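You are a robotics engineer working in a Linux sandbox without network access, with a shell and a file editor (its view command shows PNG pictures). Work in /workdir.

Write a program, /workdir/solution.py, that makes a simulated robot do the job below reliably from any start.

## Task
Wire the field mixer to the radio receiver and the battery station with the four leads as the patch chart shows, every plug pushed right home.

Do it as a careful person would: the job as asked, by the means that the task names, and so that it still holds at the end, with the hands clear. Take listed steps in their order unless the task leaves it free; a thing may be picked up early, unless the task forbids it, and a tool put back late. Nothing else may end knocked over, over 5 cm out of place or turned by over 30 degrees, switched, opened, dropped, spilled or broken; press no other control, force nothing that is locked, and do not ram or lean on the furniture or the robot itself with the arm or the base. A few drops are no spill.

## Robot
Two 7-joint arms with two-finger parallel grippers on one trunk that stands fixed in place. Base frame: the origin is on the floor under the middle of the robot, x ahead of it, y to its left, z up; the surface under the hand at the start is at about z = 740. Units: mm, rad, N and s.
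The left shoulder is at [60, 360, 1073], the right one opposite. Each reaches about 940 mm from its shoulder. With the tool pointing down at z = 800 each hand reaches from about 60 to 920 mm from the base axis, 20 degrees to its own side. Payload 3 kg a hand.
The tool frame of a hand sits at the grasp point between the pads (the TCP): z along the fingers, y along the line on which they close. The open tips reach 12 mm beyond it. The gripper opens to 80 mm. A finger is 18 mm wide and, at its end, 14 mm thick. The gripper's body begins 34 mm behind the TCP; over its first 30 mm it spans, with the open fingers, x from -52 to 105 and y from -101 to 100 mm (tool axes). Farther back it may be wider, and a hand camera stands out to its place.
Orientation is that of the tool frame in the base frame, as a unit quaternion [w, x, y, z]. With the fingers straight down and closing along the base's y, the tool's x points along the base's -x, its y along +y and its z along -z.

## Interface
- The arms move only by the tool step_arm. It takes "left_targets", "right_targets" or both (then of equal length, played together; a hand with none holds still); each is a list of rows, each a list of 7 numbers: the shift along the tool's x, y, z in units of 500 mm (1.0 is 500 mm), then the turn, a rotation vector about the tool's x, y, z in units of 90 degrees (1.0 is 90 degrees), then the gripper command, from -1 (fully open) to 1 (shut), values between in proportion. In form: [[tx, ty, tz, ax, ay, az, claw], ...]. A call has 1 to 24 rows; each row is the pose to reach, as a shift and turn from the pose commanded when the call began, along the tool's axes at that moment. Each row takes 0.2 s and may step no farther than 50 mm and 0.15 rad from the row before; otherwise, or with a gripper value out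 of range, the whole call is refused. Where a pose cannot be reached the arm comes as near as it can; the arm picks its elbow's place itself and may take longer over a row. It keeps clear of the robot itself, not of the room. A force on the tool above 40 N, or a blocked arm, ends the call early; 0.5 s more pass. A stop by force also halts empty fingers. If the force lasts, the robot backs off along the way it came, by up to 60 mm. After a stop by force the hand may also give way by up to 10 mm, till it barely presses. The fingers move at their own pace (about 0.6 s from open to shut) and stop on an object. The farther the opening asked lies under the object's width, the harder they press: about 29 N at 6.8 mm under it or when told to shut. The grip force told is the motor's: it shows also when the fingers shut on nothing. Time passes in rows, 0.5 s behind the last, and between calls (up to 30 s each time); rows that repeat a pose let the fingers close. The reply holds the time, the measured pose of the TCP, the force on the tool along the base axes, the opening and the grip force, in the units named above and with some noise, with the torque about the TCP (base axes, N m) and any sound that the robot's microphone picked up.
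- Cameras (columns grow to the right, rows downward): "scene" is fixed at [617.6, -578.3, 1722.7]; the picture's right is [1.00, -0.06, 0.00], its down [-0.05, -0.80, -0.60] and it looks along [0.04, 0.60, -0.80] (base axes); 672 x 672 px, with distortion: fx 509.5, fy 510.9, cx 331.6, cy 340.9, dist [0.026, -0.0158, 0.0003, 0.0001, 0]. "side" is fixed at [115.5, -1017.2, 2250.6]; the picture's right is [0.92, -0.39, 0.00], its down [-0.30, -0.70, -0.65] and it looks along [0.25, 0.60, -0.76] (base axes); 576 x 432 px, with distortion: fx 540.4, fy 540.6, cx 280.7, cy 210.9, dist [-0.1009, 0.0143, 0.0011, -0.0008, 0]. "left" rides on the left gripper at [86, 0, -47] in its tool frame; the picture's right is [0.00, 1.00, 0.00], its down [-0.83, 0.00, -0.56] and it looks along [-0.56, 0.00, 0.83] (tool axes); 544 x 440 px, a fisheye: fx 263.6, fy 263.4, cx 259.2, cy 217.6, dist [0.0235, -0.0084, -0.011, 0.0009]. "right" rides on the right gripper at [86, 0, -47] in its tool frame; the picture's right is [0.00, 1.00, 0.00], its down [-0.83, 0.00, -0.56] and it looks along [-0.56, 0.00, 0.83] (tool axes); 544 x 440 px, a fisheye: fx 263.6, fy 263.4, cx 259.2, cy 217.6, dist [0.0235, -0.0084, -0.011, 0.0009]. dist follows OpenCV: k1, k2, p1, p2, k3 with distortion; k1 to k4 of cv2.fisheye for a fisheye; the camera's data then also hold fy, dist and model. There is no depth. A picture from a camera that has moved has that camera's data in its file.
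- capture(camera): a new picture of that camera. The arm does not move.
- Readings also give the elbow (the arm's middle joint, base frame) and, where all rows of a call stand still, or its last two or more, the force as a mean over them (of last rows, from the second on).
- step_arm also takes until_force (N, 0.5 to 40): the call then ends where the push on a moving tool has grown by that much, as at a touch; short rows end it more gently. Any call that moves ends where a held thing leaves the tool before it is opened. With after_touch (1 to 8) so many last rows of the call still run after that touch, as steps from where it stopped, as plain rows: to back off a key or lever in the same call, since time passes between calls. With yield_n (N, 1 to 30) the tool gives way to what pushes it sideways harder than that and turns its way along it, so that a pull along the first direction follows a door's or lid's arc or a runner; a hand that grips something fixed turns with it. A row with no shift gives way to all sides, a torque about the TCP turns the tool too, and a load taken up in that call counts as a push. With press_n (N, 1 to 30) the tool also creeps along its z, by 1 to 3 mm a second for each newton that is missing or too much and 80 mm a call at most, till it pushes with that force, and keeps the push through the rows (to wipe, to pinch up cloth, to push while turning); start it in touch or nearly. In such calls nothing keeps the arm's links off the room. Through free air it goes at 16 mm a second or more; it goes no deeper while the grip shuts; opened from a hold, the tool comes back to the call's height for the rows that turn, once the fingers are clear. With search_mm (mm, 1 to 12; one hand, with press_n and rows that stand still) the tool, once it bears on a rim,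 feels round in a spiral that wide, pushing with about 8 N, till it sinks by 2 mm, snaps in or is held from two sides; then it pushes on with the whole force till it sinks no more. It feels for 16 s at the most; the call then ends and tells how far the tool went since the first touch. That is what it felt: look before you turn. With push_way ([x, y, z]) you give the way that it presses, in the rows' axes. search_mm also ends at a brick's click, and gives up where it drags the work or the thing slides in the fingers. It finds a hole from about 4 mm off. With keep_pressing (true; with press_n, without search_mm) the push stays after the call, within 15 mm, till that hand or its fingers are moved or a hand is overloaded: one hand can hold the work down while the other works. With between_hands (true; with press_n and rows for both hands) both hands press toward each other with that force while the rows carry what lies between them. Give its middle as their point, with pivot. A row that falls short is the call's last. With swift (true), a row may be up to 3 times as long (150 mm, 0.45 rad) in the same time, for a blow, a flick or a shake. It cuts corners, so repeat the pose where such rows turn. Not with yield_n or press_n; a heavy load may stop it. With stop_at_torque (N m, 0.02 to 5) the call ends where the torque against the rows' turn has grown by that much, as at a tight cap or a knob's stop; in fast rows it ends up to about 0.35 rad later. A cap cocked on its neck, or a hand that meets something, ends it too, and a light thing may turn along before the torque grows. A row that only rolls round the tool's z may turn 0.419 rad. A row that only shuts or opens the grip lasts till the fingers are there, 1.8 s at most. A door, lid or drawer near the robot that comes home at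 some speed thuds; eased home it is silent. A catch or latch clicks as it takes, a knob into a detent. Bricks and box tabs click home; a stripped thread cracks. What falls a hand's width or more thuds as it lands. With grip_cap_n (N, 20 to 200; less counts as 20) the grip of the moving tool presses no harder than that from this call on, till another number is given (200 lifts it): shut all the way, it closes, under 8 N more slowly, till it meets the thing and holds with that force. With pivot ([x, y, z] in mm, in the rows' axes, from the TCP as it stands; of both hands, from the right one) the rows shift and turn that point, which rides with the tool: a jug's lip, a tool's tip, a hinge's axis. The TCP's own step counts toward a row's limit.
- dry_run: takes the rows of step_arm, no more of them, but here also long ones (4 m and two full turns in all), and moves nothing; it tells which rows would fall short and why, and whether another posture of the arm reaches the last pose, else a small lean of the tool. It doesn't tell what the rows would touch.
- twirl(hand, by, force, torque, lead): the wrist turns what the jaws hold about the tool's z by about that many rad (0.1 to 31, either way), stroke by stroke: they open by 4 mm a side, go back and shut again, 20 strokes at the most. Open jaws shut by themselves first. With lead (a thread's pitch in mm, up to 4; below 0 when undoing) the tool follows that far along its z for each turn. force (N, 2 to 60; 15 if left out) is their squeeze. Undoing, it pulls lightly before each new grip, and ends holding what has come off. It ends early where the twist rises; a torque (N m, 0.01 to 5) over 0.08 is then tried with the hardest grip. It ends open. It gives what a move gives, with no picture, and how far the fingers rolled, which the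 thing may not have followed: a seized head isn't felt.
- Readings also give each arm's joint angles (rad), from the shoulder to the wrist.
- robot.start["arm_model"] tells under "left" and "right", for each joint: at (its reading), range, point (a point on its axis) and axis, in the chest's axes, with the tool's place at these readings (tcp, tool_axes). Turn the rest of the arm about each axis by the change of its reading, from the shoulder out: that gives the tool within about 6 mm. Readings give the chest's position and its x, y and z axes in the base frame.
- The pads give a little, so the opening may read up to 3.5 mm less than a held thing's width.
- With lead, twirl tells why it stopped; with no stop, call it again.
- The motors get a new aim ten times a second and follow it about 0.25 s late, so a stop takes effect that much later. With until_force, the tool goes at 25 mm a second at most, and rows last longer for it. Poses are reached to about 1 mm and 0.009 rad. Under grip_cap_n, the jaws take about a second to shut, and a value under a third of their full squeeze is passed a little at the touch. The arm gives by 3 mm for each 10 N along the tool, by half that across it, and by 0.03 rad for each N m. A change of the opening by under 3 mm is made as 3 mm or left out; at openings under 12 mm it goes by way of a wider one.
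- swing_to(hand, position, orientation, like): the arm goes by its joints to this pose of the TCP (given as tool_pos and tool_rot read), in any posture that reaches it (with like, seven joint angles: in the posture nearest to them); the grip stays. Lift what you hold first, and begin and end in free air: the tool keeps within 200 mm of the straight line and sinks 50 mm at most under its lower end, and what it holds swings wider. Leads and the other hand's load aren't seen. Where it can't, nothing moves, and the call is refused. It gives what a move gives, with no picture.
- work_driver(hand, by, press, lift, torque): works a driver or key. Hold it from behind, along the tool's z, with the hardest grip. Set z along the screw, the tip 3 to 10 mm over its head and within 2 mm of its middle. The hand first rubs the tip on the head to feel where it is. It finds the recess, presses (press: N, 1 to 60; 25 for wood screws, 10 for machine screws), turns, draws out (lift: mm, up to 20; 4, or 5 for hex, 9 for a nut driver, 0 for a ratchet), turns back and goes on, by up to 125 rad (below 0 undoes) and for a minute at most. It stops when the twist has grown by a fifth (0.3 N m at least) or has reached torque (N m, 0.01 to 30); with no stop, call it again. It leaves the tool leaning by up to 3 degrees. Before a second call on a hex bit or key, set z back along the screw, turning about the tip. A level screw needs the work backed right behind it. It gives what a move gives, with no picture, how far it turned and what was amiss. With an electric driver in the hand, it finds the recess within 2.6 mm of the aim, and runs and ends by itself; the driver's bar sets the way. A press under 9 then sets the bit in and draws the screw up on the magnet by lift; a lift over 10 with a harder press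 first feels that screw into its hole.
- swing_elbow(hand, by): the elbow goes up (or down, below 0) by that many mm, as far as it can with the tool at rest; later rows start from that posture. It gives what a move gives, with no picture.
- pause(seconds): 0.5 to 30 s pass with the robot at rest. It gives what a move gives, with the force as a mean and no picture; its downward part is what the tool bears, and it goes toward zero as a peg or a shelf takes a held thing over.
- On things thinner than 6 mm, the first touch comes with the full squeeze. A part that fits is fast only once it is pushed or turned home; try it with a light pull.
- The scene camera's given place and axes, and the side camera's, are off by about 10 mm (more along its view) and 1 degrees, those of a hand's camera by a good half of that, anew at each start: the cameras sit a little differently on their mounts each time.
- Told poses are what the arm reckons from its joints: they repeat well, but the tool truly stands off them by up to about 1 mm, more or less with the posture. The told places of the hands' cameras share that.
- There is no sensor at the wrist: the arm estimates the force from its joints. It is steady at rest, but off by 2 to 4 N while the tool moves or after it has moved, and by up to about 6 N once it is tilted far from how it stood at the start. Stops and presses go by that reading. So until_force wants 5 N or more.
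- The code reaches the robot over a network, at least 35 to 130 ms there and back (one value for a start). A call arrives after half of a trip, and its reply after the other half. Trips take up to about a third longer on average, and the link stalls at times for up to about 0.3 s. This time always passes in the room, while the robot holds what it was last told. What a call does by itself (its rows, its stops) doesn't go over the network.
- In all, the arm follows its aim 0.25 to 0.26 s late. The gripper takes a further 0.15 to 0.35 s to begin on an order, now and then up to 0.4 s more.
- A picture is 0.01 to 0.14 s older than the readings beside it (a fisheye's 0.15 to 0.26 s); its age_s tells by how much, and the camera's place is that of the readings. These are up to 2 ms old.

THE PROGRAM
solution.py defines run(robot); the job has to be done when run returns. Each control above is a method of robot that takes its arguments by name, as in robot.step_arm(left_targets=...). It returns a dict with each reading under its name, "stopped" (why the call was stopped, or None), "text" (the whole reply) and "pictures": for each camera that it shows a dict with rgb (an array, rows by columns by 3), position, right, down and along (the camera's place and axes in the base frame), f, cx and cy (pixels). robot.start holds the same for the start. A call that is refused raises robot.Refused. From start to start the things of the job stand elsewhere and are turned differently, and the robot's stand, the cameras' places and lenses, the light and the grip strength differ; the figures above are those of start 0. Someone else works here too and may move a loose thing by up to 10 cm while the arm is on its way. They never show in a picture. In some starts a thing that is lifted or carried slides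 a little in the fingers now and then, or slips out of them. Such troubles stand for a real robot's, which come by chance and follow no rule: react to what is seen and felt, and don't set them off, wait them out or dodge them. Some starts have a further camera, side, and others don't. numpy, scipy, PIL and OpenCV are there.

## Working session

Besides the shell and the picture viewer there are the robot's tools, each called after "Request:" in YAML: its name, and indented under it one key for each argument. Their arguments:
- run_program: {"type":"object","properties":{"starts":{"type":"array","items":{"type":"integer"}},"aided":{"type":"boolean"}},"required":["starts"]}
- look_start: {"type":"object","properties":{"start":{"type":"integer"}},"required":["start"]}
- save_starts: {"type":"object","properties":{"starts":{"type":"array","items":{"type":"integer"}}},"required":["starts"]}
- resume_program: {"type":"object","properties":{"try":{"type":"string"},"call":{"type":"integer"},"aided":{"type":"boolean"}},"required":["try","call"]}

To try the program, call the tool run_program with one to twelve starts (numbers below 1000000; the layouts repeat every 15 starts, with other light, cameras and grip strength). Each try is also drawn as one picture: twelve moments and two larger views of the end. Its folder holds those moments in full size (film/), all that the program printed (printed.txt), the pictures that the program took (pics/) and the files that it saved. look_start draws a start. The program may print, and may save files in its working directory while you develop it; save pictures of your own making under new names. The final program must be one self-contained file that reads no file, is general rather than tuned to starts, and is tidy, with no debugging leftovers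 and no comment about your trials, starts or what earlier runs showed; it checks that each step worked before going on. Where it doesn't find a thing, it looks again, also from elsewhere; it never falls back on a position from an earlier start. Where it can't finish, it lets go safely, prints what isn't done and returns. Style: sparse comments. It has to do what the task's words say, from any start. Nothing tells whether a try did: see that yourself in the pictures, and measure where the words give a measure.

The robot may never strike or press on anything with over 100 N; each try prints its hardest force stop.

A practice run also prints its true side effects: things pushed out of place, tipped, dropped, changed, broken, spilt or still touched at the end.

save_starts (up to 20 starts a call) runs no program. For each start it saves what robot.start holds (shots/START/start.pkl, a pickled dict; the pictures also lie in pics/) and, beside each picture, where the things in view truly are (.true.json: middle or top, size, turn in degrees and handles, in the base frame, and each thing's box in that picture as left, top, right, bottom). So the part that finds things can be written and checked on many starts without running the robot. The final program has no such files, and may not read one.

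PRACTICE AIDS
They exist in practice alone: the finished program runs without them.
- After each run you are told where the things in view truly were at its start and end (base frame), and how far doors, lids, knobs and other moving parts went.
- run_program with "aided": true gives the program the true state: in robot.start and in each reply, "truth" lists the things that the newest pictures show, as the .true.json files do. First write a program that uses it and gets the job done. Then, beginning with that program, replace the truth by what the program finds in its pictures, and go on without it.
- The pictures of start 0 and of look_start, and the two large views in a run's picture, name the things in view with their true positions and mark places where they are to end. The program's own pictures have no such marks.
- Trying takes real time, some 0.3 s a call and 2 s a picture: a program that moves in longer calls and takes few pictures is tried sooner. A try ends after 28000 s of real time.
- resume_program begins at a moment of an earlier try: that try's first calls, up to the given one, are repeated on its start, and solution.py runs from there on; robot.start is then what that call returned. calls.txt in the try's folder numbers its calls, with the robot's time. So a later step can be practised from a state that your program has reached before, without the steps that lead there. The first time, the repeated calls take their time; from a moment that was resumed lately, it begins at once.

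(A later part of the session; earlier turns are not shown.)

```bash
cd /workdir/dev; cat p/20_rings.py p/30_chart.py p/40_plugs.py; cat u.py
```

```text
def ring_scores(patch, pitch):
    """How much each point looks like the middle of a pale ring, by the upper half, which no plug hides."""
    margin = int(13 / pitch)
    padded = np.pad(cv2.GaussianBlur(patch, (0, 0), 0.6 / pitch), margin, mode="edge")

    def spoke(radius, angle):
        i, j = np.round(way(angle)[:2] * radius / pitch).astype(int) + margin
        return padded[j:j + patch.shape[0], i:i + patch.shape[1]]

    pairs = [(spoke(RING_RADIUS - 1.7, angle), spoke(RING_RADIUS + 1.7, angle)) for angle in range(-20, 201, 20)]
    return np.sort([(inner - outer) / (inner + outer + 0.1) for inner, outer in pairs], 0)[1:5].mean(0)


def find_ring(view, guess, across, reach):
    """The pixel at the middle of the socket's pale ring near the guess, or None."""
    pitch, margin = 0.35, 42
    half = int(reach / pitch) + margin
    grid = np.arange(-half, half + 1) * pitch
    patch = view.sample(view.gray, guess + grid[None, :, None] * across + grid[:, None, None] * UP)
    _, score, _, (i, j) = cv2.minMaxLoc(ring_scores(patch, pitch)[margin:-margin, margin:-margin])
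    if score < RING_SCORE:
        return None
    centre = np.array([grid[i + margin], grid[j + margin]])
    spokes = np.array([way(angle)[:2] for angle in np.arange(0, 360, 7.5)])
    radii = np.arange(8.2, 13.01, 0.1)
    patch = cv2.GaussianBlur(patch, (0, 0), 1)
    for _ in range(2):
        points = (centre + spokes[:, None] * radii[None, :, None]) / pitch + half
        fall = np.maximum(-np.diff(ndimage.map_coordinates(patch, [points[..., 1], points[..., 0]], order=1)), 0)
        sharp = fall.max(1) > 0.5 * np.median(fall.max(1))
        fall = np.maximum(fall - 0.4 * fall.max(1, keepdims=True), 0)
        edge = fall @ (radii[1:] - 0.05) / (fall.sum(1) + 1e-9)
        fit = least_squares(lambda x: (spokes @ x[:2] + x[2] - edge) * sharp, [0, 0, RING_RADIUS],
                            loss="cauchy", f_scale=0.12)
        centre = centre + fit.x[:2]
    find_ring.dbg = score, np.mean(sharp & (np.abs(fit.fun) < 0.3)), fit.x[2]  #DBG
    if np.mean(sharp & (np.abs(fit.fun) < 0.3)) < 0.55:
        return None
    return view.project(guess + centre[0] * across + centre[1] * UP)


def ring_spots(view, height):
    """Everything that looks like a ring at socket height, as rows of x, y and a score."""
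    pitch, eye, spots = 0.7, view.frame()[0], []
    ys, zs = eye[1] + np.arange(-420, 420, pitch), height + np.arange(-32, 32, pitch)
    for x in eye[0] + np.arange(160, 560, 24):
        scores = ring_scores(view.sample(view.gray, np.stack(np.broadcast_arrays(x, ys[None], zs[:, None]), -1)), pitch)
        for j, i in np.argwhere((scores > RING_SCORE) & (scores == ndimage.maximum_filter(scores, 15))):
            ray = np.array([x, ys[i], zs[j]]) - eye
            spot = eye + ray * (height - eye[2]) / ray[2]
            if abs(spot[0] - x) < 18:
                spots.append([*spot[:2], scores[j, i]])
    kept = []
    for spot in sorted(spots, key=lambda s: -s[2]):
        if all(np.hypot(spot[0] - k[0], spot[1] - k[1]) > 12 for k in kept):
            kept.append(spot)
    return np.array(kept).reshape(-1, 3)


class Device:
    """A box, placed by the middle of its row of sockets and the heading into its face."""

    def __init__(self, name, place):
        self.name, self.place = name, np.array(place, float)
        self.offsets = np.array(list(SOCKETS[name].values()))

    @property
    def heading(self):
        return self.place[3]

    def point(self, left=0.0, out=0.0, up=0.0, place=None):
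        place = self.place if place is None else place
        return place[:3] + way(place[3] + 90) * left - way(place[3]) * out + UP * up

    def sightings(self, view, reach):
        eye = view.frame()[0]
        found = [(u, find_ring(view, self.point(u), way(self.heading + 90), reach)) for u in self.offsets
                 if abs(wrap(heading_of(self.point(u) - eye) - self.heading)) < 55]
        return [(view, u, pixel) for u, pixel in found if pixel is not None]

    def misfit(self, sightings, place, mount=None):
        return [view.project(self.point(u, place=place), mount) - pixel for view, u, pixel in sightings]

    def local(self, point):
        """How far a point lies to the left of the middle and out from the face."""
        offset = point[:3] - self.place[:3]
        return offset @ way(self.heading + 90), -offset @ way(self.heading)

    def refit(self, sightings):
        start = self.place
        fit = least_squares(lambda place: np.concatenate(
            self.misfit(sightings, place) + [(place - start) / [20, 20, 0.1, 3]]), start, loss="soft_l1", f_scale=0.5)
        self.place = fit.x

    def on_face(self, view, pixel):
        fit = least_squares(lambda x: view.project(self.point(x[0], 0, x[1])) - pixel, [0, 0])
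        return self.point(fit.x[0], 0, fit.x[1])

    def match(self, spots, reach):
        """Moves the device to the row of spots that fits its sockets; returns the spots left over."""
        best, span = None, self.offsets[0] - self.offsets[-1]
        for a, b in itertools.permutations(spots[:, :2], 2):
            heading, middle = heading_of(a - b) - 90, (a + b) / 2
            shift = np.linalg.norm(middle - self.place[:2])
            if abs(np.linalg.norm(a - b) / span - 1) > 0.09 or abs(wrap(heading)) > 30 or shift > reach:
                continue
            row = middle + self.offsets[:, None] / span * (a - b)
            gaps = np.linalg.norm(row[:, None] - spots[None, :, :2], axis=2)
            score = (spots[:, 2] * (gaps < 6)).max(1).sum() - shift / 1000
            if (gaps.min(1) < 6).sum() >= 0.8 * len(row) and (best is None or score > best[0]):
                best = score, [*middle, self.place[2], wrap(heading)], spots[gaps.min(0) > 15]
        if best is None:
            raise Setback(f"the {self.name} is not in sight")
        self.place = np.array(best[1])
        return best[2]

    def relocate(self, view):
        """Finds the device again, also where it has been moved; returns the sightings."""
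        sightings = self.sightings(view, 14)
        unmoved = sum(np.linalg.norm(self.on_face(view, pixel) - self.point(u)) < 4 for _, u, pixel in sightings)
        if 2 * unmoved < len(self.offsets):
            log("wide search", self.name, unmoved, len(sightings))  #DBG
            self.match(ring_spots(view, self.place[2]), 150)
            sightings = self.sightings(view, 10)
        self.refit(sightings)
        return sightings


def calibrate(arm, devices, left):
    """Fits the camera's mount and the devices' places to rings seen from many attitudes."""
    arm.width = 80
    seen = [[] for _ in devices]
    starts = [device.place.copy() for device in devices]

    def misfit(x):
        rows = [(x[:6] - arm.told_mount) / [20, 20, 20, 0.04, 0.04, 0.04]]
        for device, sightings, place, start in zip(devices, seen, x[6:].reshape(-1, 4), starts):
            rows += device.misfit(sightings, place, x[:6]) + [(place - start) / [60, 60, 30, 15]]
        return np.concatenate(rows)

    for shift, out, up, turn, lean, roll in (
            (0, 150, 110, 0, 8, 0), (60, 115, 62, -35, 0, 0), (0, 105, 70, 0, 10, 22), (0, 95, 60, 0, 28, 0),
            (0, 105, 70, 0, 10, -22), (-60, 115, 62, 35, 0, 0), (0, 75, 50, 0, -5, 0), (0, 65, 15, 0, 8, 0)):
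        arm.go(pose_at(devices[0].point(left + shift, out, up), devices[0].heading + turn, lean, roll), settle=3)
        view = arm.look("cal")
        for device, sightings in zip(devices, seen):
            sightings += device.sightings(view, 14)
        fit = least_squares(misfit, np.concatenate([arm.mount] + [device.place for device in devices]),
                            x_scale="jac", loss="soft_l1", f_scale=0.5)
        arm.mount[:] = fit.x[:6]
        for device, place in zip(devices, fit.x[6:].reshape(-1, 4)):
            device.place = place
    log("cal", arm.name, [len(s) for s in seen], fit.x[:3] - arm.told_mount[:3], np.degrees(fit.x[3:6]), fit.x[6:], np.median(np.abs(fit.fun)).round(2), np.abs(fit.fun).max().round(2))  #DBG
    if len(seen[0]) < 8 or np.median(np.abs(fit.fun)) > 0.5:
        raise Setback(f"the {arm.name} camera could not be checked against the sockets")
    band = np.array([way(angle) for angle in range(0, 360, 20)])[None, :, :2] @ [way(devices[0].heading + 90), UP]
    arm.white = np.median([view.sample(view.picture["rgb"], devices[0].point(u) + 7 * band)[0].mean(0)
                           for view, u, _ in seen[0]], 0)


def read_chart(view, mixer):
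    """The sockets that the chart's coloured lines join, as {colour: [(device, socket), ...]}, or None."""
    names = [(device, socket) for device in SOCKETS for socket in SOCKETS[device]]
    drawn = -np.array([DEVICE_OFFSETS[device] + SOCKETS[device][socket] for device, socket in names])
    share = (drawn - drawn[0]) / (drawn[-1] - drawn[0])
    slope = UP * 0.9 + way(mixer.heading) * 0.44
    sheet = view.sample(view.rgb, mixer.point(0, -290, 130)
                        - np.arange(-380, 380, 0.8)[None, :, None] * way(mixer.heading + 90)
                        - np.arange(-130, 130, 0.8)[:, None, None] * slope)
    sheet = cv2.GaussianBlur(sheet, (0, 0), 0.8)
    paper = cv2.GaussianBlur(cv2.morphologyEx(sheet, cv2.MORPH_CLOSE, np.ones((31, 31))), (0, 0), 6)
    tint = sheet / np.maximum(paper, 0.1)
    ink = (1 - tint.max(2)) * (paper.mean(2) > 0.5 * paper.mean(2).max())
    blobs = cv2.GaussianBlur(ink, (0, 0), 3.5) - cv2.GaussianBlur(ink, (0, 0), 9)
    nearby = ndimage.maximum_filter(blobs, 7)
    peaks = np.argwhere((blobs == nearby) & (blobs > 0.08))[:, ::-1].astype(float)

    def at(image, points):
        return ndimage.map_coordinates(image, [points[..., 1], points[..., 0]], order=1)

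    first, last = (peaks[k] for k in np.nonzero(
        (np.abs(peaks[None, :, 0] - peaks[:, None, 0] - 420) < 150)
        & (np.abs(peaks[None, :, 1] - peaks[:, None, 1]) < 45)))
    rows = np.concatenate([first[:, None] + (share + skew * share * (1 - share))[:, None] * (last - first)[:, None]
                           for skew in np.arange(-0.2, 0.21, 0.04)])
    gaps = (rows[:, 1:] + rows[:, :-1]) / 2
    scores = np.minimum(at(nearby, rows), 0.25).mean(1) - np.maximum(at(ink, gaps), 0).mean(1)
    for row in rows[np.argsort(-scores)[:5]]:
        dots = peaks[np.linalg.norm(row[:, None] - peaks[None], axis=2).argmin(1)]
        right = (dots[7] - dots[2]) / 5
        stub = (np.arange(-0.26, 0.27, 0.04)[:, None, None] * right
                + np.arange(0.74, 0.99, 0.04)[None, :, None] * [-right[1], right[0]])
        r, g, b = (at(tint[..., c], dots[:, None, None] + stub).mean(2) for c in range(3))
        marks = {"red": (r - g).max(1), "blue": (b - r).max(1), "yellow": (g - b).max(1)}
        marks["white"] = np.where(np.max(list(marks.values()), 0) < 0.15, np.ptp(r + g + b, axis=1), 0)
        wiring = {}
        for colour, mark in marks.items():
            order = np.argsort(-mark)
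            ends = [names[k] for k in sorted(order[:2])]
            if mark[order[1]] > max(0.15, 1.6 * mark[order[2]]) and [d for d, _ in ends].count("mixer") == 1:
                wiring[colour] = ends
        if len({end for ends in wiring.values() for end in ends}) == 8:
            return wiring
    return None


class Plug:
    """A plug, placed by the front of its barrel, its heading and how steeply it points up."""

    def __init__(self, colour, place):
        self.colour, self.kind, self.place = colour, KINDS[colour], np.array(place, float)

    @property
    def heading(self):
        return self.place[3]

    @property
    def axes(self):
        return Rotation.from_euler("ZY", [self.place[3], -self.place[4]], degrees=True).as_matrix()

    def point(self, along):
        return self.place[:3] + self.axes[:, 0] * along

    def carried(self, start, end):
        """The plug after the hand that holds it has gone from one pose to another."""
        turn = attitude(end) @ attitude(start).T
        axis = turn @ self.axes[:, 0]
        return Plug(self.colour, [*(end[:3] + turn @ (self.place[:3] - start[:3])),
                                  heading_of(axis), np.degrees(np.arcsin(axis[2]))])


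def spot_plugs(view, colour, surface):
    """Plugs of that colour lying in view; surface gives the height of what lies under a point."""
    kind, (eye, axes) = KINDS[colour], view.frame()
    grid = np.arange(-380.0, 380.0, 2.0)
    level = surface(None) + kind.radius
    floor = np.stack(np.broadcast_arrays(eye[0] + grid[:, None], eye[1] + grid[None], level), -1)
    rays = (floor - eye) / np.linalg.norm(floor - eye, axis=2, keepdims=True)
    ahead = rays @ axes[:, 2]
    clear = (ahead > 0.62) & (rays[..., 2] < -0.5) & (rays @ axes[:, 1] < 0.36 * ahead)
    amount, light = (cv2.GaussianBlur(image, (0, 0), 0.6) for image in (view.amount(colour), view.rgb.max(2)))
    above = view.sample(amount, floor)
    blobs = (cv2.GaussianBlur(above, (0, 0), 2.5) - cv2.GaussianBlur(above, (0, 0), 7)) * clear
    peaks = np.argwhere((blobs == ndimage.maximum_filter(blobs, 7)) & (blobs > 0.04))

    along, across = np.meshgrid(np.arange(-44.0, 33.0), np.arange(-20.0, 21.0), indexing="ij")
    s, t = along[8:-8, 7:-7], np.abs(across[8:-8, 7:-7])
    barrel, boot = (np.abs(s) < BARREL / 2 + 0.5) & (t < kind.radius + 0.5), (np.abs(s + 20.5) < 3) & (t < 2)
    template = cv2.GaussianBlur(np.float32(barrel + 0.7 * ((s < -25) & (t < 2.5))), (0, 0), 1.2)
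    found = []
    for i, j in peaks[np.argsort(-blobs[tuple(peaks.T)])][:20]:
        best = 0.0, floor[i, j], 0.0
        for turns in (np.arange(0, 360, 12), np.arange(-8, 9, 2)):
            _, centre, base = best
            for heading in base + turns:
                points = centre + along[..., None] * way(heading) + across[..., None] * way(heading + 90)
                patch = view.sample(amount, points)
                _, match, _, (b, a) = cv2.minMaxLoc(cv2.matchTemplate(patch, template, cv2.TM_CCOEFF_NORMED))
                window = np.s_[a:a + s.shape[0], b:b + s.shape[1]]
                bright = view.sample(light, points[window])
                dark = np.clip(1.35 - bright[boot].mean() / (np.median(bright[barrel]) + 0.02), 0.5, 1.1)
                pure = np.clip(np.median(patch[window][barrel]) / (0.3 * np.median(bright[barrel]) + 0.02), 0, 1)
                if match * dark ** 0.5 * pure > best[0]:
                    best = match * dark ** 0.5 * pure, points[a + 36, b + 13], heading
        score, centre, heading = best
        centre = eye + (centre - eye) * (surface(centre) + kind.radius - eye[2]) / (level - eye[2])
        found.append((score, Plug(colour, [*(centre + way(heading) * BARREL / 2), wrap(heading), 0])))
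    kept = []
    for score, plug in sorted(found, key=lambda f: -f[0]):
        plug.score = score  #DBG
        if score > 0.8 and all(np.linalg.norm(plug.point(-15) - k.point(-15)) > 11 for k in kept):
            kept.append(plug)
    return kept


def outline(plug, eye, sides):
    """Points on the edge of the barrel's colour as the eye sees it, and steps off it, in the plug's axes."""
    radius, sight = plug.kind.radius, (eye - plug.place[:3]) @ plug.axes
    facing = np.degrees(np.arctan2(sight[2], sight[1]))
    points, steps = [], []

    def arc(along, size, angles, spread, forward):
        for angle in angles:
            spoke = np.roll(way(facing + angle), 1)
            points.append(spoke * size + [along, 0, 0])
            steps.append(spoke * spread + [forward, 0, 0])

    for along in np.linspace(3 - BARREL, -3, 7 if sides else 0):
        arc(along, radius, (-85, 85), 1, 0)
    for along, outward, stem in ((0, 1, plug.kind.pin_radius), (-BARREL, -1, BOOT_RADIUS)):
        if (sight[0] - along) * outward > 0.15 * np.linalg.norm(sight):
            arc(along, stem, (-50, -25, 0, 25, 50), -1, 0)
            arc(along, radius - 0.3, (-125, -110, -95, 95, 110, 125) if sides else (-125, 125), 1, 0.2 * outward)
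        else:
            arc(along - 0.3 * outward, radius - 0.3, np.linspace(-60, 60, 9), 0.5, outward)
    return np.array(points), np.array(steps)


def fit_plug(view, guess, slack, sides=True):
    """Fits a plug to the colour's edges; returns it and the share of its edge that was found.

    Slack says how far the guess may be off: along, across and up, then in heading and pitch.
    """
    eye, amount = view.frame()[0], cv2.GaussianBlur(view.amount(guess.colour), (0, 0), 0.5)

    def placed(x):
        change = x * slack
        plug = Plug(guess.colour, guess.place + [*guess.axes @ change[:3], *change[3:]])
        plug.place[:3] += (plug.axes - guess.axes)[:, 0] * BARREL / 2
        return plug

    def pixels(x, points):
        plug = placed(x)
        return view.project(plug.place[:3] + points @ plug.axes.T)

    x = np.zeros(5)
    for reach in (3.5, 2.0, 1.4):
        points, steps = outline(placed(x), eye, sides)
        edge = pixels(x, points)
        normals = pixels(x, points + 0.2 * steps) - edge
        normals /= np.linalg.norm(normals, axis=1, keepdims=True)
        span = np.linspace(-1, 1, 41) * max(2.5, reach * view.picture["f"] / np.linalg.norm(guess.point(-15) - eye))
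        lines = (edge[:, None] + normals[:, None] * span[:, None]).astype(np.float32)
        fall = np.maximum(-np.diff(cv2.remap(amount, lines, None, cv2.INTER_CUBIC)), 0)
        span = (span[1:] + span[:-1]) / 2
        fall *= np.abs(span - span[fall.argmax(1), None]) < 2.5
        weight = np.clip(fall.sum(1) / (0.6 * np.median(fall.sum(1)) + 0.02), 0, 1) ** 2
        fall = np.maximum(fall - 0.4 * fall.max(1, keepdims=True), 0)
        shift = fall @ span / (fall.sum(1) + 1e-9)
        slopes = np.array([((pixels(x + 0.01 * unit, points) - edge) * normals).sum(1) / 0.01 for unit in np.eye(5)]).T
        step, left = np.zeros(5), np.zeros(len(shift))
        for _ in range(8):
            trust = weight / (1 + (left / (0.35 * reach)) ** 2) / 0.6 ** 2
            step = np.linalg.solve(slopes.T * trust @ slopes + np.eye(5), slopes.T @ (trust * shift) - x)
            left = shift - slopes @ step
        x = x + step
    plug = placed(x); plug.dbg = edge + normals * shift[:, None], pixels(x, points), weight  #DBG
    return plug, np.mean((np.abs(left) < 1.0) & (weight > 0.25))  #DBG
    return placed(x), np.mean((np.abs(left) < 1.0) & (weight > 0.25))


def measure_gap(view, colour, hole, heading):
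    """How far a plug of that colour stands out from being home in the hole, or None if there is none."""
    guesses = [Plug(colour, [*(hole - way(heading) * gap), heading, 0]) for gap in np.arange(0, KINDS[colour].pin, 5)]
    plug, share = max((fit_plug(view, guess, np.array([4, 0.3, 0.1, 1.5, 1])) for guess in guesses), key=lambda f: f[1])
    log("gap", colour, (hole - plug.place[:3]) @ way(heading), "share", share, "true", true_gap(colour, hole))  #DBG
    return (hole - plug.place[:3]) @ way(heading) if share > 0.42 else None


import pickle,glob,cv2,numpy as np,sys
sys.path.insert(0,'/workdir/dev')
import lib
from lib import *
lib.log=lambda *a:print('#',*[(f'{x:.2f}' if isinstance(x,(float,np.floating)) else x) for x in a])
def load(run):
    a=str(run).split(':'); d=glob.glob(f'/workdir/runs/{int(a[0]):03d}_start{a[1] if a[1:] else "*"}')[0]; out=[]
    with open(d+'/log.pk','rb') as f:
        while True:
            try: out.append(pickle.load(f))
            except EOFError: break
    return out
def V(e,mount=None,white=None): return View(e['pic'],(e['mount'] if abs(e['mount'][2])>40 else e['mount']+[0,-44.3,-87.2,0,0,0]) if mount is None else mount,e.get('white',1.) if white is None else white,e['pose'])
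def T(e,name): return [t for t in e['truth'] or [] if t['name']==name]
def sheet(ims,cols,path='/workdir/dev/a.png',labels=None):
    h=max(i.shape[0] for i in ims); w=max(i.shape[1] for i in ims); out=[]
    for k,i in enumerate(ims):
        i=np.clip(i,0,255).astype(np.uint8)
        if i.ndim==2: i=np.dstack([i]*3)
        o=np.zeros((h,w,3),np.uint8); o[:i.shape[0],:i.shape[1]]=i
        if labels: cv2.putText(o,str(labels[k]),(4,16),0,.55,(0,255,0),1,cv2.LINE_AA)
        out.append(o)
    while len(out)%cols: out.append(out[0]*0)
    cv2.imwrite(path,np.vstack([np.hstack(out[k:k+cols]) for k in range(0,len(out),cols)])[:,:,::-1])
def pic(e,sc=1):
    im=e['pic']['rgb']
    if e['cam'] in('left','right'): im=im[::-1,::-1]
    k=sc*544/im.shape[1] if e['cam'] in('left','right') else sc*440/im.shape[0]
    return cv2.resize(im,None,fx=k,fy=k,interpolation=cv2.INTER_AREA if k<1 else cv2.INTER_CUBIC)
if __name__=='__main__':
    L=load(sys.argv[1]); sc=float(sys.argv[2]); cols=int(sys.argv[3]); ids=[]
    for a in sys.argv[4:]:
        if a.isdigit(): ids.append(int(a))
        elif '-' in a and a[0].isdigit(): ids+=range(int(a.split('-')[0]),min(len(L),int(a.split('-')[1])+1))
        else: ids+=[i for i,e in enumerate(L) if e['tag'].startswith(a)]
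    sheet([pic(L[i],sc) for i in ids],cols,labels=[f"{i} {L[i]['tag']}" for i in ids])
```

View /workdir/start0/pics/000_scene.png

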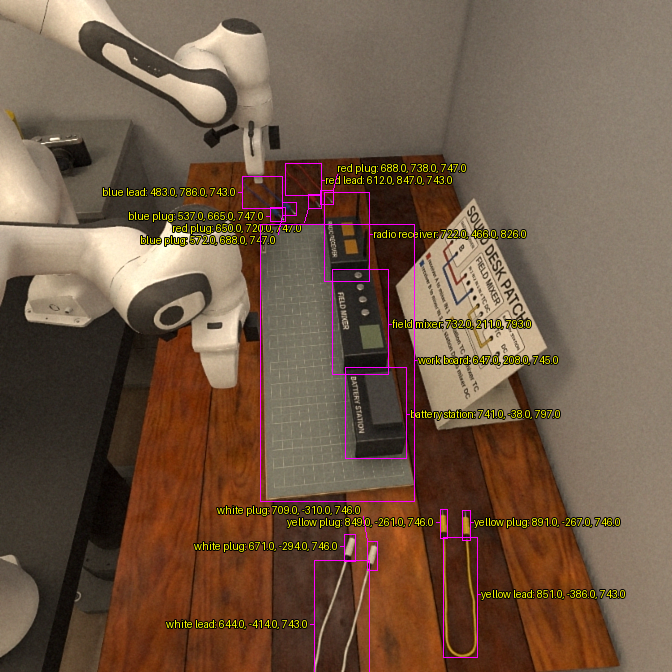

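```bash
cd /workdir/runs/014_start31; grep -n "=====\|SETBACK" dbg.txt | head -60; ls; cat /workdir/runs/014_start31/printed.txt | head -30
```

```text
3:# ===== survey [] call 0
47:# ===== advance ['white', ('station', 'DC')] call 41
65:# SETBACK the white plug has slid in the fingers
77:# ===== advance ['white', ('station', 'DC')] call 62
91:# SETBACK the white plug is not in the fingers
95:# ===== advance ['white', ('station', 'DC')] call 73
109:# SETBACK the white plug is not in the fingers
113:# ===== advance ['white', ('station', 'DC')] call 84
127:# SETBACK the white plug is not in the fingers
131:# ===== advance ['white', ('station', 'DC')] call 95
240:# ===== advance ['white', ('station', 'DC')] call 157
258:# SETBACK the white plug has slid in the fingers
269:# ===== advance ['white', ('station', 'DC')] call 177
287:# SETBACK the white plug has slid in the fingers
298:# ===== advance ['white', ('station', 'DC')] call 197
316:# SETBACK the white plug has slid in the fingers
327:# ===== advance ['white', ('station', 'DC')] call 217
345:# SETBACK the white plug has slid in the fingers
355:# ===== advance ['white', ('station', 'DC')] call 236
373:# SETBACK the white plug has slid in the fingers
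384:# ===== advance ['yellow', ('station', 'TC')] call 256
397:# ===== advance ['yellow', ('station', 'TC')] call 265
506:# ===== advance ['yellow', ('station', 'TC')] call 327
528:# ===== advance ['yellow', ('station', 'TC')] call 341
571:# ===== advance ['yellow', ('mixer', 'TC')] call 365
595:# ===== advance ['yellow', ('mixer', 'TC')] call 381
705:# ===== advance ['yellow', ('mixer', 'TC')] call 441
788:# ===== advance ['yellow', ('mixer', 'TC')] call 485
867:# ===== advance ['yellow', ('mixer', 'TC')] call 527
952:# ===== advance ['yellow', ('mixer', 'TC')] call 572
1037:# ===== advance ['blue', ('receiver', 'B')] call 617
1148:# ===== advance ['blue', ('mixer', 'IN 3')] call 680
1228:# ===== advance ['red', ('receiver', 'A')] call 725
1340:# ===== advance ['red', ('receiver', 'A')] call 788
1421:# ===== advance ['red', ('receiver', 'A')] call 831
1514:# ===== advance ['red', ('receiver', 'A')] call 880
1603:# ===== advance ['red', ('receiver', 'A')] call 927
1704:# ===== advance ['red', ('receiver', 'A')] call 980
1787:# ===== advance ['red', ('receiver', 'A')] call 1024
1883:# ===== advance ['red', ('receiver', 'A')] call 1076
1966:# ===== advance ['red', ('receiver', 'A')] call 1120
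2041:# ===== advance ['red', ('receiver', 'A')] call 1160
2118:# ===== inspect_all [] call 1201
2161:# ===== advance ['white', ('station', 'DC')] call 1222
2179:# SETBACK the white plug has slid in the fingers
2190:# ===== advance ['white', ('station', 'DC')] call 1242
2208:# SETBACK the white plug has slid in the fingers
2219:# ===== advance ['white', ('station', 'DC')] call 1262
2275:# ===== advance ['white', ('mixer', 'DC')] call 1297
2300:# ===== advance ['white', ('mixer', 'DC')] call 1314
2322:# SETBACK the white plug has slid in the fingers
2333:# ===== advance ['white', ('mixer', 'DC')] call 1337
2354:# SETBACK the white plug has slid in the fingers
2365:# ===== advance ['white', ('mixer', 'DC')] call 1359
2386:# SETBACK the white plug has slid in the fingers
2397:# ===== advance ['white', ('mixer', 'DC')] call 1381
2418:# SETBACK the white plug has slid in the fingers
2429:# ===== advance ['white', ('mixer', 'DC')] call 1403
2479:# ===== advance ['white', ('mixer', 'DC')] call 1433
2534:# ===== advance ['yellow', ('mixer', 'TC')] call 1463
calls.txt
dbg.txt
film
film.png
log.pk
pics
printed.txt
solution.py
state.pk
Setback: the white plug has slid in the fingers.
Setback: the white plug is not in the fingers.
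Setback: the white plug is not in the fingers.
Setback: the white plug is not in the fingers.
Setback: the white plug has slid in the fingers.
Setback: the white plug has slid in the fingers.
Setback: the white plug has slid in the fingers.
Setback: the white plug has slid in the fingers.
Setback: the white plug has slid in the fingers.
Setback: the white plug has slid in the fingers.
Setback: the white plug has slid in the fingers.
Setback: the white plug has slid in the fingers.
Setback: the white plug has slid in the fingers.
Setback: the white plug has slid in the fingers.
Setback: the white plug has slid in the fingers.
Setback: the receiver is not in sight.
Setback: the receiver is not in sight.
Setback: the receiver is not in sight.
Setback: the receiver is not in sight.
Setback: the receiver is not in sight.
Setback: the receiver is not in sight.
Setback: the receiver is not in sight.
Setback: the receiver is not in sight.
Setback: the receiver is not in sight.
Setback: the receiver is not in sight.
Setback: the receiver is not in sight.
Setback: the receiver is not in sight.
Setback: the receiver is not in sight.
Setback: the receiver is not in sight.
Setback: the receiver is not in sight.
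```

```bash
cd /workdir/runs/014_start31; grep "^# push\|=====\|^# dev\|^# gap\|^# hole\|^# held" dbg.txt | cut -c1-170 | head -170
```

```text
# ===== survey [] call 0
# ===== advance ['white', ('station', 'DC')] call 41
# held0 [21.14  0.   -6.94  0.    0.  ] 10.60 119.73
# held [20.78  0.85 -3.45 -0.54 12.68] share 0.50 rise 5.68 tilt 11.68 10.60 [(array([-1.28, -0.31, -2.27]), 91)]
# ===== advance ['white', ('station', 'DC')] call 62
# held0 [22.32  0.   -9.24  0.    0.  ] 0.00 311.58
# ===== advance ['white', ('station', 'DC')] call 73
# held0 [22.79  0.   -9.54  0.    0.  ] 0.00 311.97
# ===== advance ['white', ('station', 'DC')] call 84
# held0 [22.45  0.   -9.64  0.    0.  ] 0.00 313.41
# ===== advance ['white', ('station', 'DC')] call 95
# held0 [21.91  0.   -7.64  0.    0.  ] 10.60 313.48
# held [21.9   0.96 -8.9  -0.41  2.12] share 0.88 rise -0.90 tilt 1.12 10.60 [(array([-0.34,  0.57, -2.06]), 90)]
# held [21.9   0.77 -9.1  -0.54  1.91] share 0.69 rise -1.13 tilt 0.91 10.60 [(array([-0.63,  0.13, -1.44]), 102)]
# dev [728.01 -42.26 791.28  -3.58] 2 [[726.9, -43.4, -3.0]]
# held [21.89  1.06 -8.86 -0.18  2.31] share 0.88 rise -0.82 tilt 1.31 10.60 [(array([-0.59,  0.12, -2.66]), 90)]
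# hole [726.49 -77.44 791.9 ] [-0.   -0.07  0.62] [728.55 -42.43 791.28  -3.36]
# push 0.64 0.10 [-0.2 -1.1 -3.2] False None
# push 3.10 2.53 [-3.8 -2.5 -0.2] False None
# push 5.53 4.38 [-4.5 -3.5  0.2] False None
# push 7.38 5.31 [-6.9  0.  -0.5] False None
# push 8.31 6.01 [-6.8 -0.5  0.3] False None
# push 9.01 6.46 [-10.1  -1.2   1.8] False None
# push 9.46 6.76 [-7.5 -1.3  0.2] False None
# push 9.86 7.02 [-8.  -2.5 -0.5] False None
# push 10.26 7.53 [-6.3 -2.  -1.1] False None
# push 10.66 7.83 [-4.4 -1.6 -0.9] False None
# push 11.06 8.06 [-7.1 -0.9 -1.9] False None
# push 11.46 8.46 [-9.3 -1.2  0.6] False None
# push 11.86 8.68 [-10.5  -0.4   0.1] False None
# push 12.26 9.06 [-10.5  -2.   -0.4] False None
# push 12.66 9.49 [-10.6  -1.8  -0.2] False None
# push 13.06 9.93 [-12.   -1.1   1.8] False None
# push 13.46 10.23 [-10.3  -2.8   1.4] False None
# push 13.86 10.65 [-11.7  -2.7   1.8] False None
# push 14.26 11.00 [-11.6  -2.5  -0.4] False None
# push 14.66 11.49 [-11.1  -3.1   0.8] False None
# push 15.06 11.87 [-9.9 -0.8  0.5] False None
# push 15.46 12.25 [-9.7 -1.4 -0.3] False None
# push 15.86 12.71 [-8.9 -0.6 -1. ] False None
# push 16.26 13.11 [-10.4  -1.1  -0.2] False None
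# push 16.66 13.42 [-9.5 -0.9  0.7] False None
# push 17.06 13.94 [-8.7 -0.6  0.4] False None
# push 17.46 14.33 [-12.   -2.9   2.4] False None
# push 17.86 14.77 [-10.5  -2.8   1. ] False None
# push 18.26 15.14 [-8.7 -0.3 -0.4] False None
# push 18.66 15.54 [-9.6 -0.7  0.5] False None
# push 19.06 16.02 [-10.6  -2.1   0. ] False None
# gap white -9.80 share 0.38 true [11.3]
# dev [732.94 -44.93 791.28  -1.09] 2 [[730.8, -47.0, 0.0]]
# gap white -8.26 share 0.29 true [11.3]
# dev [732.89 -45.09 791.28  -1.01] 2 [[730.8, -47.0, 0.0]]
# ===== advance ['white', ('station', 'DC')] call 157
# held0 [21.95  0.   -7.54  0.    0.  ] 10.60 153.46
# held [21.6   0.59 -4.07 -0.65 12.48] share 0.44 rise 5.62 tilt 11.48 10.60 [(array([-1.93,  0.65, -2.89]), 90)]
# ===== advance ['white', ('station', 'DC')] call 177
# held0 [21.69  0.   -8.54  0.    0.  ] 10.30 275.12
# held [21.41  0.62 -5.31 -0.73 11.07] share 0.56 rise 5.14 tilt 10.07 10.30 [(array([-0.71,  0.48, -1.47]), 90)]
# ===== advance ['white', ('station', 'DC')] call 197
# held0 [22.33  0.   -7.24  0.    0.  ] 10.60 272.77
# held [22.24  0.22  1.99 -0.97  6.28] share 0.69 rise 10.32 tilt 5.28 10.60 [(array([-1.07, -0.  , -1.71]), 90)]
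# ===== advance ['white', ('station', 'DC')] call 217
# held0 [22.26  0.   -8.24  0.    0.  ] 10.60 270.52
# held [21.7   0.97 -2.34 -0.1  15.65] share 0.56 rise 8.59 tilt 14.65 10.60 [(array([-0.56,  0.51, -1.98]), 90)]
# ===== advance ['white', ('station', 'DC')] call 236
# held0 [21.73  0.   -8.24  0.    0.  ] 10.30 272.89
# held [22.03  0.51  0.46 -0.15  5.14] share 0.69 rise 9.60 tilt 4.14 10.30 [(array([-1.37,  0.64, -2.27]), 89)]
# ===== advance ['yellow', ('station', 'TC')] call 256
# ===== advance ['yellow', ('station', 'TC')] call 265
# held0 [21.27  0.   -7.34  0.    0.  ] 10.60 26.27
# held [21.26  1.   -9.52 -0.28  1.84] share 0.94 rise -1.73 tilt 0.84 10.60 [(array([-1.25,  0.39, -3.66]), 90)]
# held [ 21.28   1.35 -10.15   0.4    0.29] share 0.81 rise -0.77 tilt -1.54 10.60 [(array([-1.31,  0.5 , -0.16]), 102)]
# dev [732.35 -45.31 791.28  -1.3 ] 2 [[730.8, -47.0, 0.0]]
# held [21.27  0.99 -9.58 -0.14  1.68] share 1.00 rise 0.14 tilt -0.15 10.60 [(array([-1.9 , -0.07, -0.95]), 89)]
# hole [733.86 -10.61 791.75] [-0.   -0.12  0.46] [732.8  -45.48 791.29  -1.74]
# push 0.02 0.40 [ 0.8 -0.5 -1.6] False None
# push 3.40 2.71 [-0.4 -0.9 -1.8] False None
# push 5.71 6.24 [ 2.5  0.2 -2.4] False None
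# push 9.24 8.17 [-3.1 -1.7  0.3] False None
# push 11.17 8.90 [-4.6 -0.7  1.5] False None
# push 11.90 9.74 [-5.1 -1.1 -0.2] False None
# push 12.74 10.30 [-6.8 -1.4  0. ] False None
# push 13.30 10.70 [-4.8  0.1 -1.1] False None
# push 13.70 11.04 [-7.4 -1.3  1.3] False None
# push 14.10 11.43 [-8.6  0.1  0.7] False None
# push 14.50 11.85 [-6.1 -1.1 -0.3] False None
# push 14.90 12.15 [-7.   1.4  1.5] False None
# push 15.30 12.53 [-7.1 -2.4  0.4] False None
# push 15.70 12.92 [-7.8 -1.7  2.6] False None
# push 16.10 13.24 [-5.9 -0.6  2.1] False None
# push 16.50 13.65 [-7.7 -0.2  0.9] False None
# push 16.90 13.93 [-7.2 -3.1  1.8] False None
# push 17.30 14.29 [-8.7 -1.6  1.8] False None
# push 17.70 14.71 [-11.3  -3.4   2.8] False None
# push 18.10 15.03 [-10.1  -3.5   1.4] False None
# push 18.50 15.45 [-8.7 -1.   1.9] False None
# push 18.90 15.83 [-7.5 -0.6 -0.3] False None
# push 19.30 16.16 [-10.1  -2.5   2.6] False None
# push 19.70 16.62 [-6.7 -1.2  1.3] False None
# push 20.10 17.02 [-10.2  -3.3   1.8] False None
# push 20.50 17.40 [-8.5 -2.5  1.8] False None
# push 20.90 17.80 [-6.2  1.   0.4] False None
# push 21.30 18.22 [-8.7 -3.8  2.6] False None
# push 21.70 18.60 [-7.9  1.   0.2] False None
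# push 22.10 19.05 [-9.8 -3.1  0.9] False None
# push 22.50 19.47 [-9.9 -0.9  1.2] False None
# push 22.90 19.70 [-11.3  -4.    3.3] False None
# push 23.30 20.14 [-8.7 -3.6  0.7] False None
# gap yellow 6.04 share 0.88 true [6.9]
# dev [735.52 -42.86 791.29  -2.31] 2 [[733.8, -44.3, -2.0]]
# ===== advance ['yellow', ('station', 'TC')] call 327
# gap yellow 5.85 share 0.94 true [7.0]
# dev [735.54 -43.04 791.29  -2.4 ] 2 [[733.8, -44.3, -2.0]]
# push 11.15 9.85 [-4.3 -2.3  1.6] False None
# push 12.85 10.55 [-7.1 -3.4  1. ] False None
# push 13.55 13.48 [-0.3 -0.5  0.9] True None
# gap yellow 1.92 share 0.91 true [3.6]
# dev [736.03 -42.55 791.28  -2.58] 2 [[733.8, -43.3, -2.0]]
# ===== advance ['yellow', ('station', 'TC')] call 341
# gap yellow 1.81 share 0.88 true [3.6]
# dev [736.04 -42.65 791.28  -2.55] 2 [[733.8, -43.3, -2.0]]
# push 15.19 13.16 [-2.8 -4.6 -0.5] False None
# push 16.16 13.82 [-6.2 -4.4  0.9] False None
# push 16.82 14.19 [-8.3 -5.3  0.6] False None
# push 17.22 14.85 [-6.8 -3.5  1.6] False None
# push 17.85 15.54 [-6.6 -5.5 -0.3] False None
# push 18.54 15.91 [-8.5 -4.   0.2] False None
# push 18.94 16.30 [-7.  -2.6  1. ] False None
# push 19.34 16.69 [-6.2 -3.1  0.4] False None
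# push 19.74 17.16 [-6.9 -4.   2.1] False None
# push 20.16 17.56 [-8.7 -4.4  1.5] False None
# push 20.56 18.23 [-5.8 -4.6 -0.2] False None
# push 21.23 18.61 [-8.5 -4.2  0.8] False None
# push 21.63 19.10 [-7.  -5.7  1.8] False None
# push 22.10 19.09 [ 1.1 -2.6  0.3] False stopped in row 12 (right hand): the force on the tool passed its limit at 40 N (the readings are from after the stop); the comma
# gap yellow 0.94 share 0.88 true [2.3]
# dev [738.58 -35.42 791.29  -6.05] 2 [[736.0, -36.7, -5.0]]
# ===== advance ['yellow', ('mixer', 'TC')] call 365
# held0 [22.39  0.   -7.54  0.    0.  ] 10.60 163.71
# held [ 22.38   1.14 -10.1    0.05   1.21] share 0.94 rise -2.27 tilt 0.21 10.60 [(array([-1.15,  0.93, -2.08]), 90)]
# ===== advance ['yellow', ('mixer', 'TC')] call 381
# held0 [21.84  0.   -7.44  0.    0.  ] 10.60 304.19
# held [21.83  0.49 -5.55  0.16  1.99] share 0.88 rise 2.38 tilt 0.99 10.60 [(array([ 2.5 , -0.52,  1.06]), 92)]
# held [21.84  0.85 -5.6   0.75  2.09] share 0.88 rise 0.21 tilt 0.10 10.60 [(array([ 1.92, -0.18, -0.44]), 104)]
# dev [741.99 207.54 790.64  -2.69] 6 [[742.8, 207.5, -3.0]]
# held [21.83  0.43 -5.2  -0.14  1.88] share 0.94 rise 0.56 tilt -0.11 10.60 [(array([ 2.29, -0.19, -0.28]), 91)]
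# hole [739.1  147.86 790.59] [ 0.01  0.13 -0.06] [741.8  207.67 790.64  -2.58]
# push -0.68 -0.50 [ 0.4  3.  -1.3] False None
# push 2.50 2.10 [-1.6  0.3 -1.5] False None
# push 5.10 4.70 [-0.9  0.9  1. ] False None
# push 7.70 5.91 [-4.   2.6  1.4] False None
# push 8.91 6.81 [-8.6  2.7  2.7] False None
# push 9.81 7.52 [-8.7  3.2  3.3] False None
# push 10.52 8.01 [-7.   2.   1.5] False None
# push 11.01 8.59 [-8.   1.2  1.4] False None
# push 11.59 9.11 [-7.2  3.5  2.2] False None
# push 12.11 9.39 [-7.1  2.2  3. ] False None
# push 12.51 9.81 [-8.4  2.7  2.8] False None
# push 12.91 10.12 [-7.   2.2  0.8] False None
# push 13.31 10.50 [-9.7  2.3  3.6] False None
# push 13.71 11.12 [-6.3  1.6  1.8] False None
# push 14.12 11.42 [-10.9   4.    2. ] False None
# push 14.52 12.01 [-11.2   4.3   2.8] False None
# push 15.01 12.31 [-9.9  5.2  3.3] False None
# push 15.41 12.62 [-10.2   4.2   5.2] False None
# push 15.81 13.00 [-9.9  3.4  2.8] False None
# push 16.21 13.38 [-11.5   3.2   2.4] False None
# push 16.61 13.80 [-12.1   2.5   2.2] False None
# push 17.01 14.12 [-10.6   2.8   4.6] False None
# push 17.41 14.52 [-11.4   3.7   4.4] False None
```

```bash
cd /workdir/runs; ls; ls /workdir/dev /workdir/dev/old; sed -n '/call 617/,/call 831/p' 014_start31/dbg.txt | grep "^# push\|=====\|^# dev\|^# gap\|^# hole\|^# held" | cut -c1-130 | awk 'NR%2==1 || !/push/' | head -90
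```

```text
002_start0
003_start0
004_start0
005_start0
006_start0
007_start0
008_start0
009_start0
010_start16
010_start18
010_start20
010_start24
010_start27
010_start29
011_start19
012_start19
013_start19
014_start31
014_start33
/workdir/dev:
a.png
b.png
base.py
build.py
col.py
core0.py
geo1.py
geo2.py
lib.py
m_left0.png
m_left1.png
m_right0.png
m_right1.png
m_scene0.png
m_scene1.png
mont.py
old
old_rings.py
p
t_collect.py
t_full.py
t_x.py
top.py
u.py
view.py
x.py
z.py

/workdir/dev/old:
p1
# ===== advance ['blue', ('receiver', 'B')] call 617
# held0 [22.36  0.   -6.24  0.    0.  ] 12.40 168.79
# held [22.36  0.53 -6.71  0.33  0.18] share 0.75 rise -0.38 tilt -0.82 12.40 [(array([-0.81,  0.3 ,  0.  ]), 90)]
# held [22.36  0.18 -6.53 -0.49  0.85] share 0.81 rise 0.16 tilt -0.15 12.40 [(array([0.06, 0.24, 0.1 ]), 102)]
# dev [760.45 466.39 790.77  -2.64] 2 [[762.8, 461.6, -2.0]]
# held [22.35  0.49 -6.14 -0.07  1.65] share 0.94 rise 0.96 tilt 0.65 12.40 [(array([-0.28,  0.53, -0.41]), 90)]
# hole [758.89 431.78 790.75] [ 0.01  0.13 -0.02] [760.49 466.61 790.77  -2.62]
# push 3.31 2.46 [ 0.   1.3 -2.5] False None
# push 8.01 6.59 [ 0.8  2.1 -1.9] False None
# push 11.09 9.88 [-0.9 -0.5 -2.2] False None
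# push 14.05 11.65 [-2.3  0.6  0.2] False None
# push 15.57 14.78 [ 2.1  1.  -0.8] False None
# push 19.58 18.54 [-2.1 -0.1  0.6] False None
# push 22.06 19.92 [-5.  -1.5  0.9] False None
# push 23.65 21.23 [-5.3 -3.5  1.4] False None
# push 24.94 22.42 [-5.6  0.1  1.7] False None
# push 26.23 23.72 [-6.1 -1.3  0.1] False None
# push 27.22 24.95 [-5.2 -1.2 -0.2] False None
# push 28.54 26.02 [-7.1 -0.3  1.5] False None
# push 29.52 26.92 [-7.1 -2.2  0.4] False None
# push 30.73 28.02 [-5.9 -2.6  3.1] False None
# push 31.53 29.75 [-1.8 -1.1  0.8] False None
# push 34.74 33.75 [-3.  -3.2  1.2] False None
# push 38.64 37.65 [-2.2 -2.7 -0.1] True None
# gap blue 1.53 share 0.94 true [1.0]
# dev [761.98 469.28 790.77  -3.25] 2 [[763.9, 463.5, -3.0]]
# ===== advance ['blue', ('mixer', 'IN 3')] call 680
# held0 [21.57  0.   -6.64  0.    0.  ] 12.40 343.98
# held [21.57  0.35 -7.37 -0.22  0.32] share 0.75 rise -0.56 tilt -0.68 12.40 [(array([0.03, 0.38, 0.03]), 90)]
# held [21.57  0.02 -7.05 -0.77  0.55] share 0.75 rise -0.12 tilt -0.45 12.40 [(array([ 0.58,  0.63, -0.22]), 102)]
# dev [752.73 205.74 790.6   -1.16] 6 [[753.7, 205.8, -1.0]]
# held [21.56  0.41 -6.42 -0.27  2.01] share 1.00 rise 1.27 tilt 1.01 12.40 [(array([0.21, 0.42, 0.39]), 91)]
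# hole [753.26 225.84 790.64] [0.   0.05 0.04] [752.87 205.8  790.6   -1.1 ]
# push 0.01 -0.84 [ 0.6  1.4 -0.5] False None
# push 5.05 4.86 [ 0.9 -0.9 -2.7] False None
# push 10.56 9.65 [-1.5 -3.1 -1.8] False None
# push 13.74 11.93 [-4.2 -1.9 -1.4] False None
# push 16.23 15.76 [-0.3 -2.7  0.7] False None
# push 20.77 18.93 [-6.7 -3.3  2.3] False None
# push 22.94 21.04 [-4.6 -2.   0.5] False None
# push 25.06 22.63 [-10.7  -1.4   2.9] False None
# push 26.42 24.05 [-8.2 -2.9  3.2] False None
# push 29.34 28.25 [-3.5 -1.2  0.6] False None
# push 33.65 32.66 [-1.8 -3.5  1.1] False None
# gap blue 0.24 share 0.94 true [-0.1]
# dev [753.54 206.44 790.59  -1.16] 6 [[754.7, 205.8, -1.0]]
# ===== advance ['red', ('receiver', 'A')] call 725
# held0 [22.29  0.   -6.04  0.    0.  ] 12.40 73.45
# held [22.29  0.48 -6.27  0.22  0.85] share 0.94 rise 0.21 tilt -0.15 12.40 [(array([-0.48,  0.2 , -0.32]), 90)]
# held [22.29  0.39 -6.27 -0.32  1.  ] share 1.00 rise 0.29 tilt 0.00 12.40 [(array([ 0.12,  0.63, -0.04]), 102)]
# dev [761.99 469.44 790.77  -3.41] 2 [[764.9, 464.5, -3.0]]
# held [22.28  0.21 -5.96 -0.57  1.66] share 1.00 rise 0.95 tilt 0.66 12.40 [(array([ 0.1 ,  0.48, -0.01]), 90)]
# hole [763.8  504.38 790.6 ] [-0.   -0.   -0.17] [761.78 469.44 790.77  -3.31]
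# push 3.39 3.60 [ 1.9  1.6 -0.2] False None
# push 9.44 9.11 [2.6 1.2 1.5] False None
# push 13.86 12.11 [-3.8  3.5 -0.6] False None
# push 16.36 14.27 [-5.2  0.6 -0.4] False None
# push 18.14 16.10 [-5.3  3.5  2.8] False None
# push 20.09 17.79 [-5.8  1.8  2.9] False None
# push 21.97 20.69 [-5.9  1.7  3. ] False None
# push 25.41 24.30 [-5.4  1.4  2.2] False None
# push 28.09 25.67 [-7.5  1.8  1.8] False None
# push 29.65 27.28 [-9.3 -1.6  2.5] False None
# push 31.05 28.84 [-7.7  3.3  2.5] False None
# push 32.54 30.10 [-7.4  1.5  2. ] False None
# push 33.83 31.32 [-4.9  2.1  0.9] False None
# push 34.84 32.31 [-7.5  1.7  1.4] False None
# push 35.72 33.52 [-6.7  0.  -0.2] False None
# push 37.00 34.48 [-7.5  3.3  2.1] False None
# push 38.02 35.58 [-6.9  2.6  2.8] False None
# gap red 11.75 share 0.94 true [10.9]
# dev [767.67 473.82 790.77  -5.39] 2 [[769.1, 468.9, -6.0]]
# ===== advance ['red', ('receiver', 'A')] call 788
# gap red 10.37 share 0.94 true [11.2]
# dev [767.8  473.53 790.76  -5.67] 2 [[769.1, 468.9, -6.0]]
# push 23.59 21.29 [-3.5  0.7  0.9] False None
# push 24.96 22.62 [-5.5  1.4  2. ] False None
# push 26.39 23.91 [-5.9 -0.2  1.9] False None
# push 27.36 24.65 [-6.5 -0.4  1.6] False None
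# push 28.25 25.63 [-6.4  0.3  1. ] False None
# push 29.19 26.59 [-5.6  1.   1.5] False None
# push 29.99 27.15 [-6.5  2.7  2.3] False None
# push 30.79 28.13 [-7.8  0.8  0.9] False None
# push 31.60 29.09 [-7.5  2.5  2.2] False None
# push 32.49 29.69 [-5.1  2.8  1.3] False None
# push 33.37 30.79 [-9.7  0.6  1.7] False None
# push 34.43 31.92 [-5.5 -1.1  1.5] False None
# push 35.32 32.78 [-7.6  1.7  1.7] False None
# push 36.18 33.57 [-6.5 -1.   3.5] False None
# push 37.27 34.77 [-6.6  0.4  2.9] False None
```

```bash
cd /workdir/runs; for r in 006* 007* 008* 009* 010* 012*; do echo "== $r"; grep -c . $r/calls.txt; grep -o "press_n[^,}]*\|yield_n[^,}]*\|search_mm[^,}]*" $r/calls.txt | sort | uniq -c; done; sed -n 60,64p 014_start31/calls.txt | cut -c1-250
```

```text
== 006_start0
79
== 007_start0
146
== 008_start0
107
== 009_start0
116
== 010_start16
64
== 010_start18
54
== 010_start20
54
== 010_start24
54
== 010_start27
64
== 010_start29
54
== 012_start19
66
60 90.5 s step_arm
61 91.3 s step_arm
62 92.9 s step_arm
63 96.1 s step_arm
64 96.1 s capture
```

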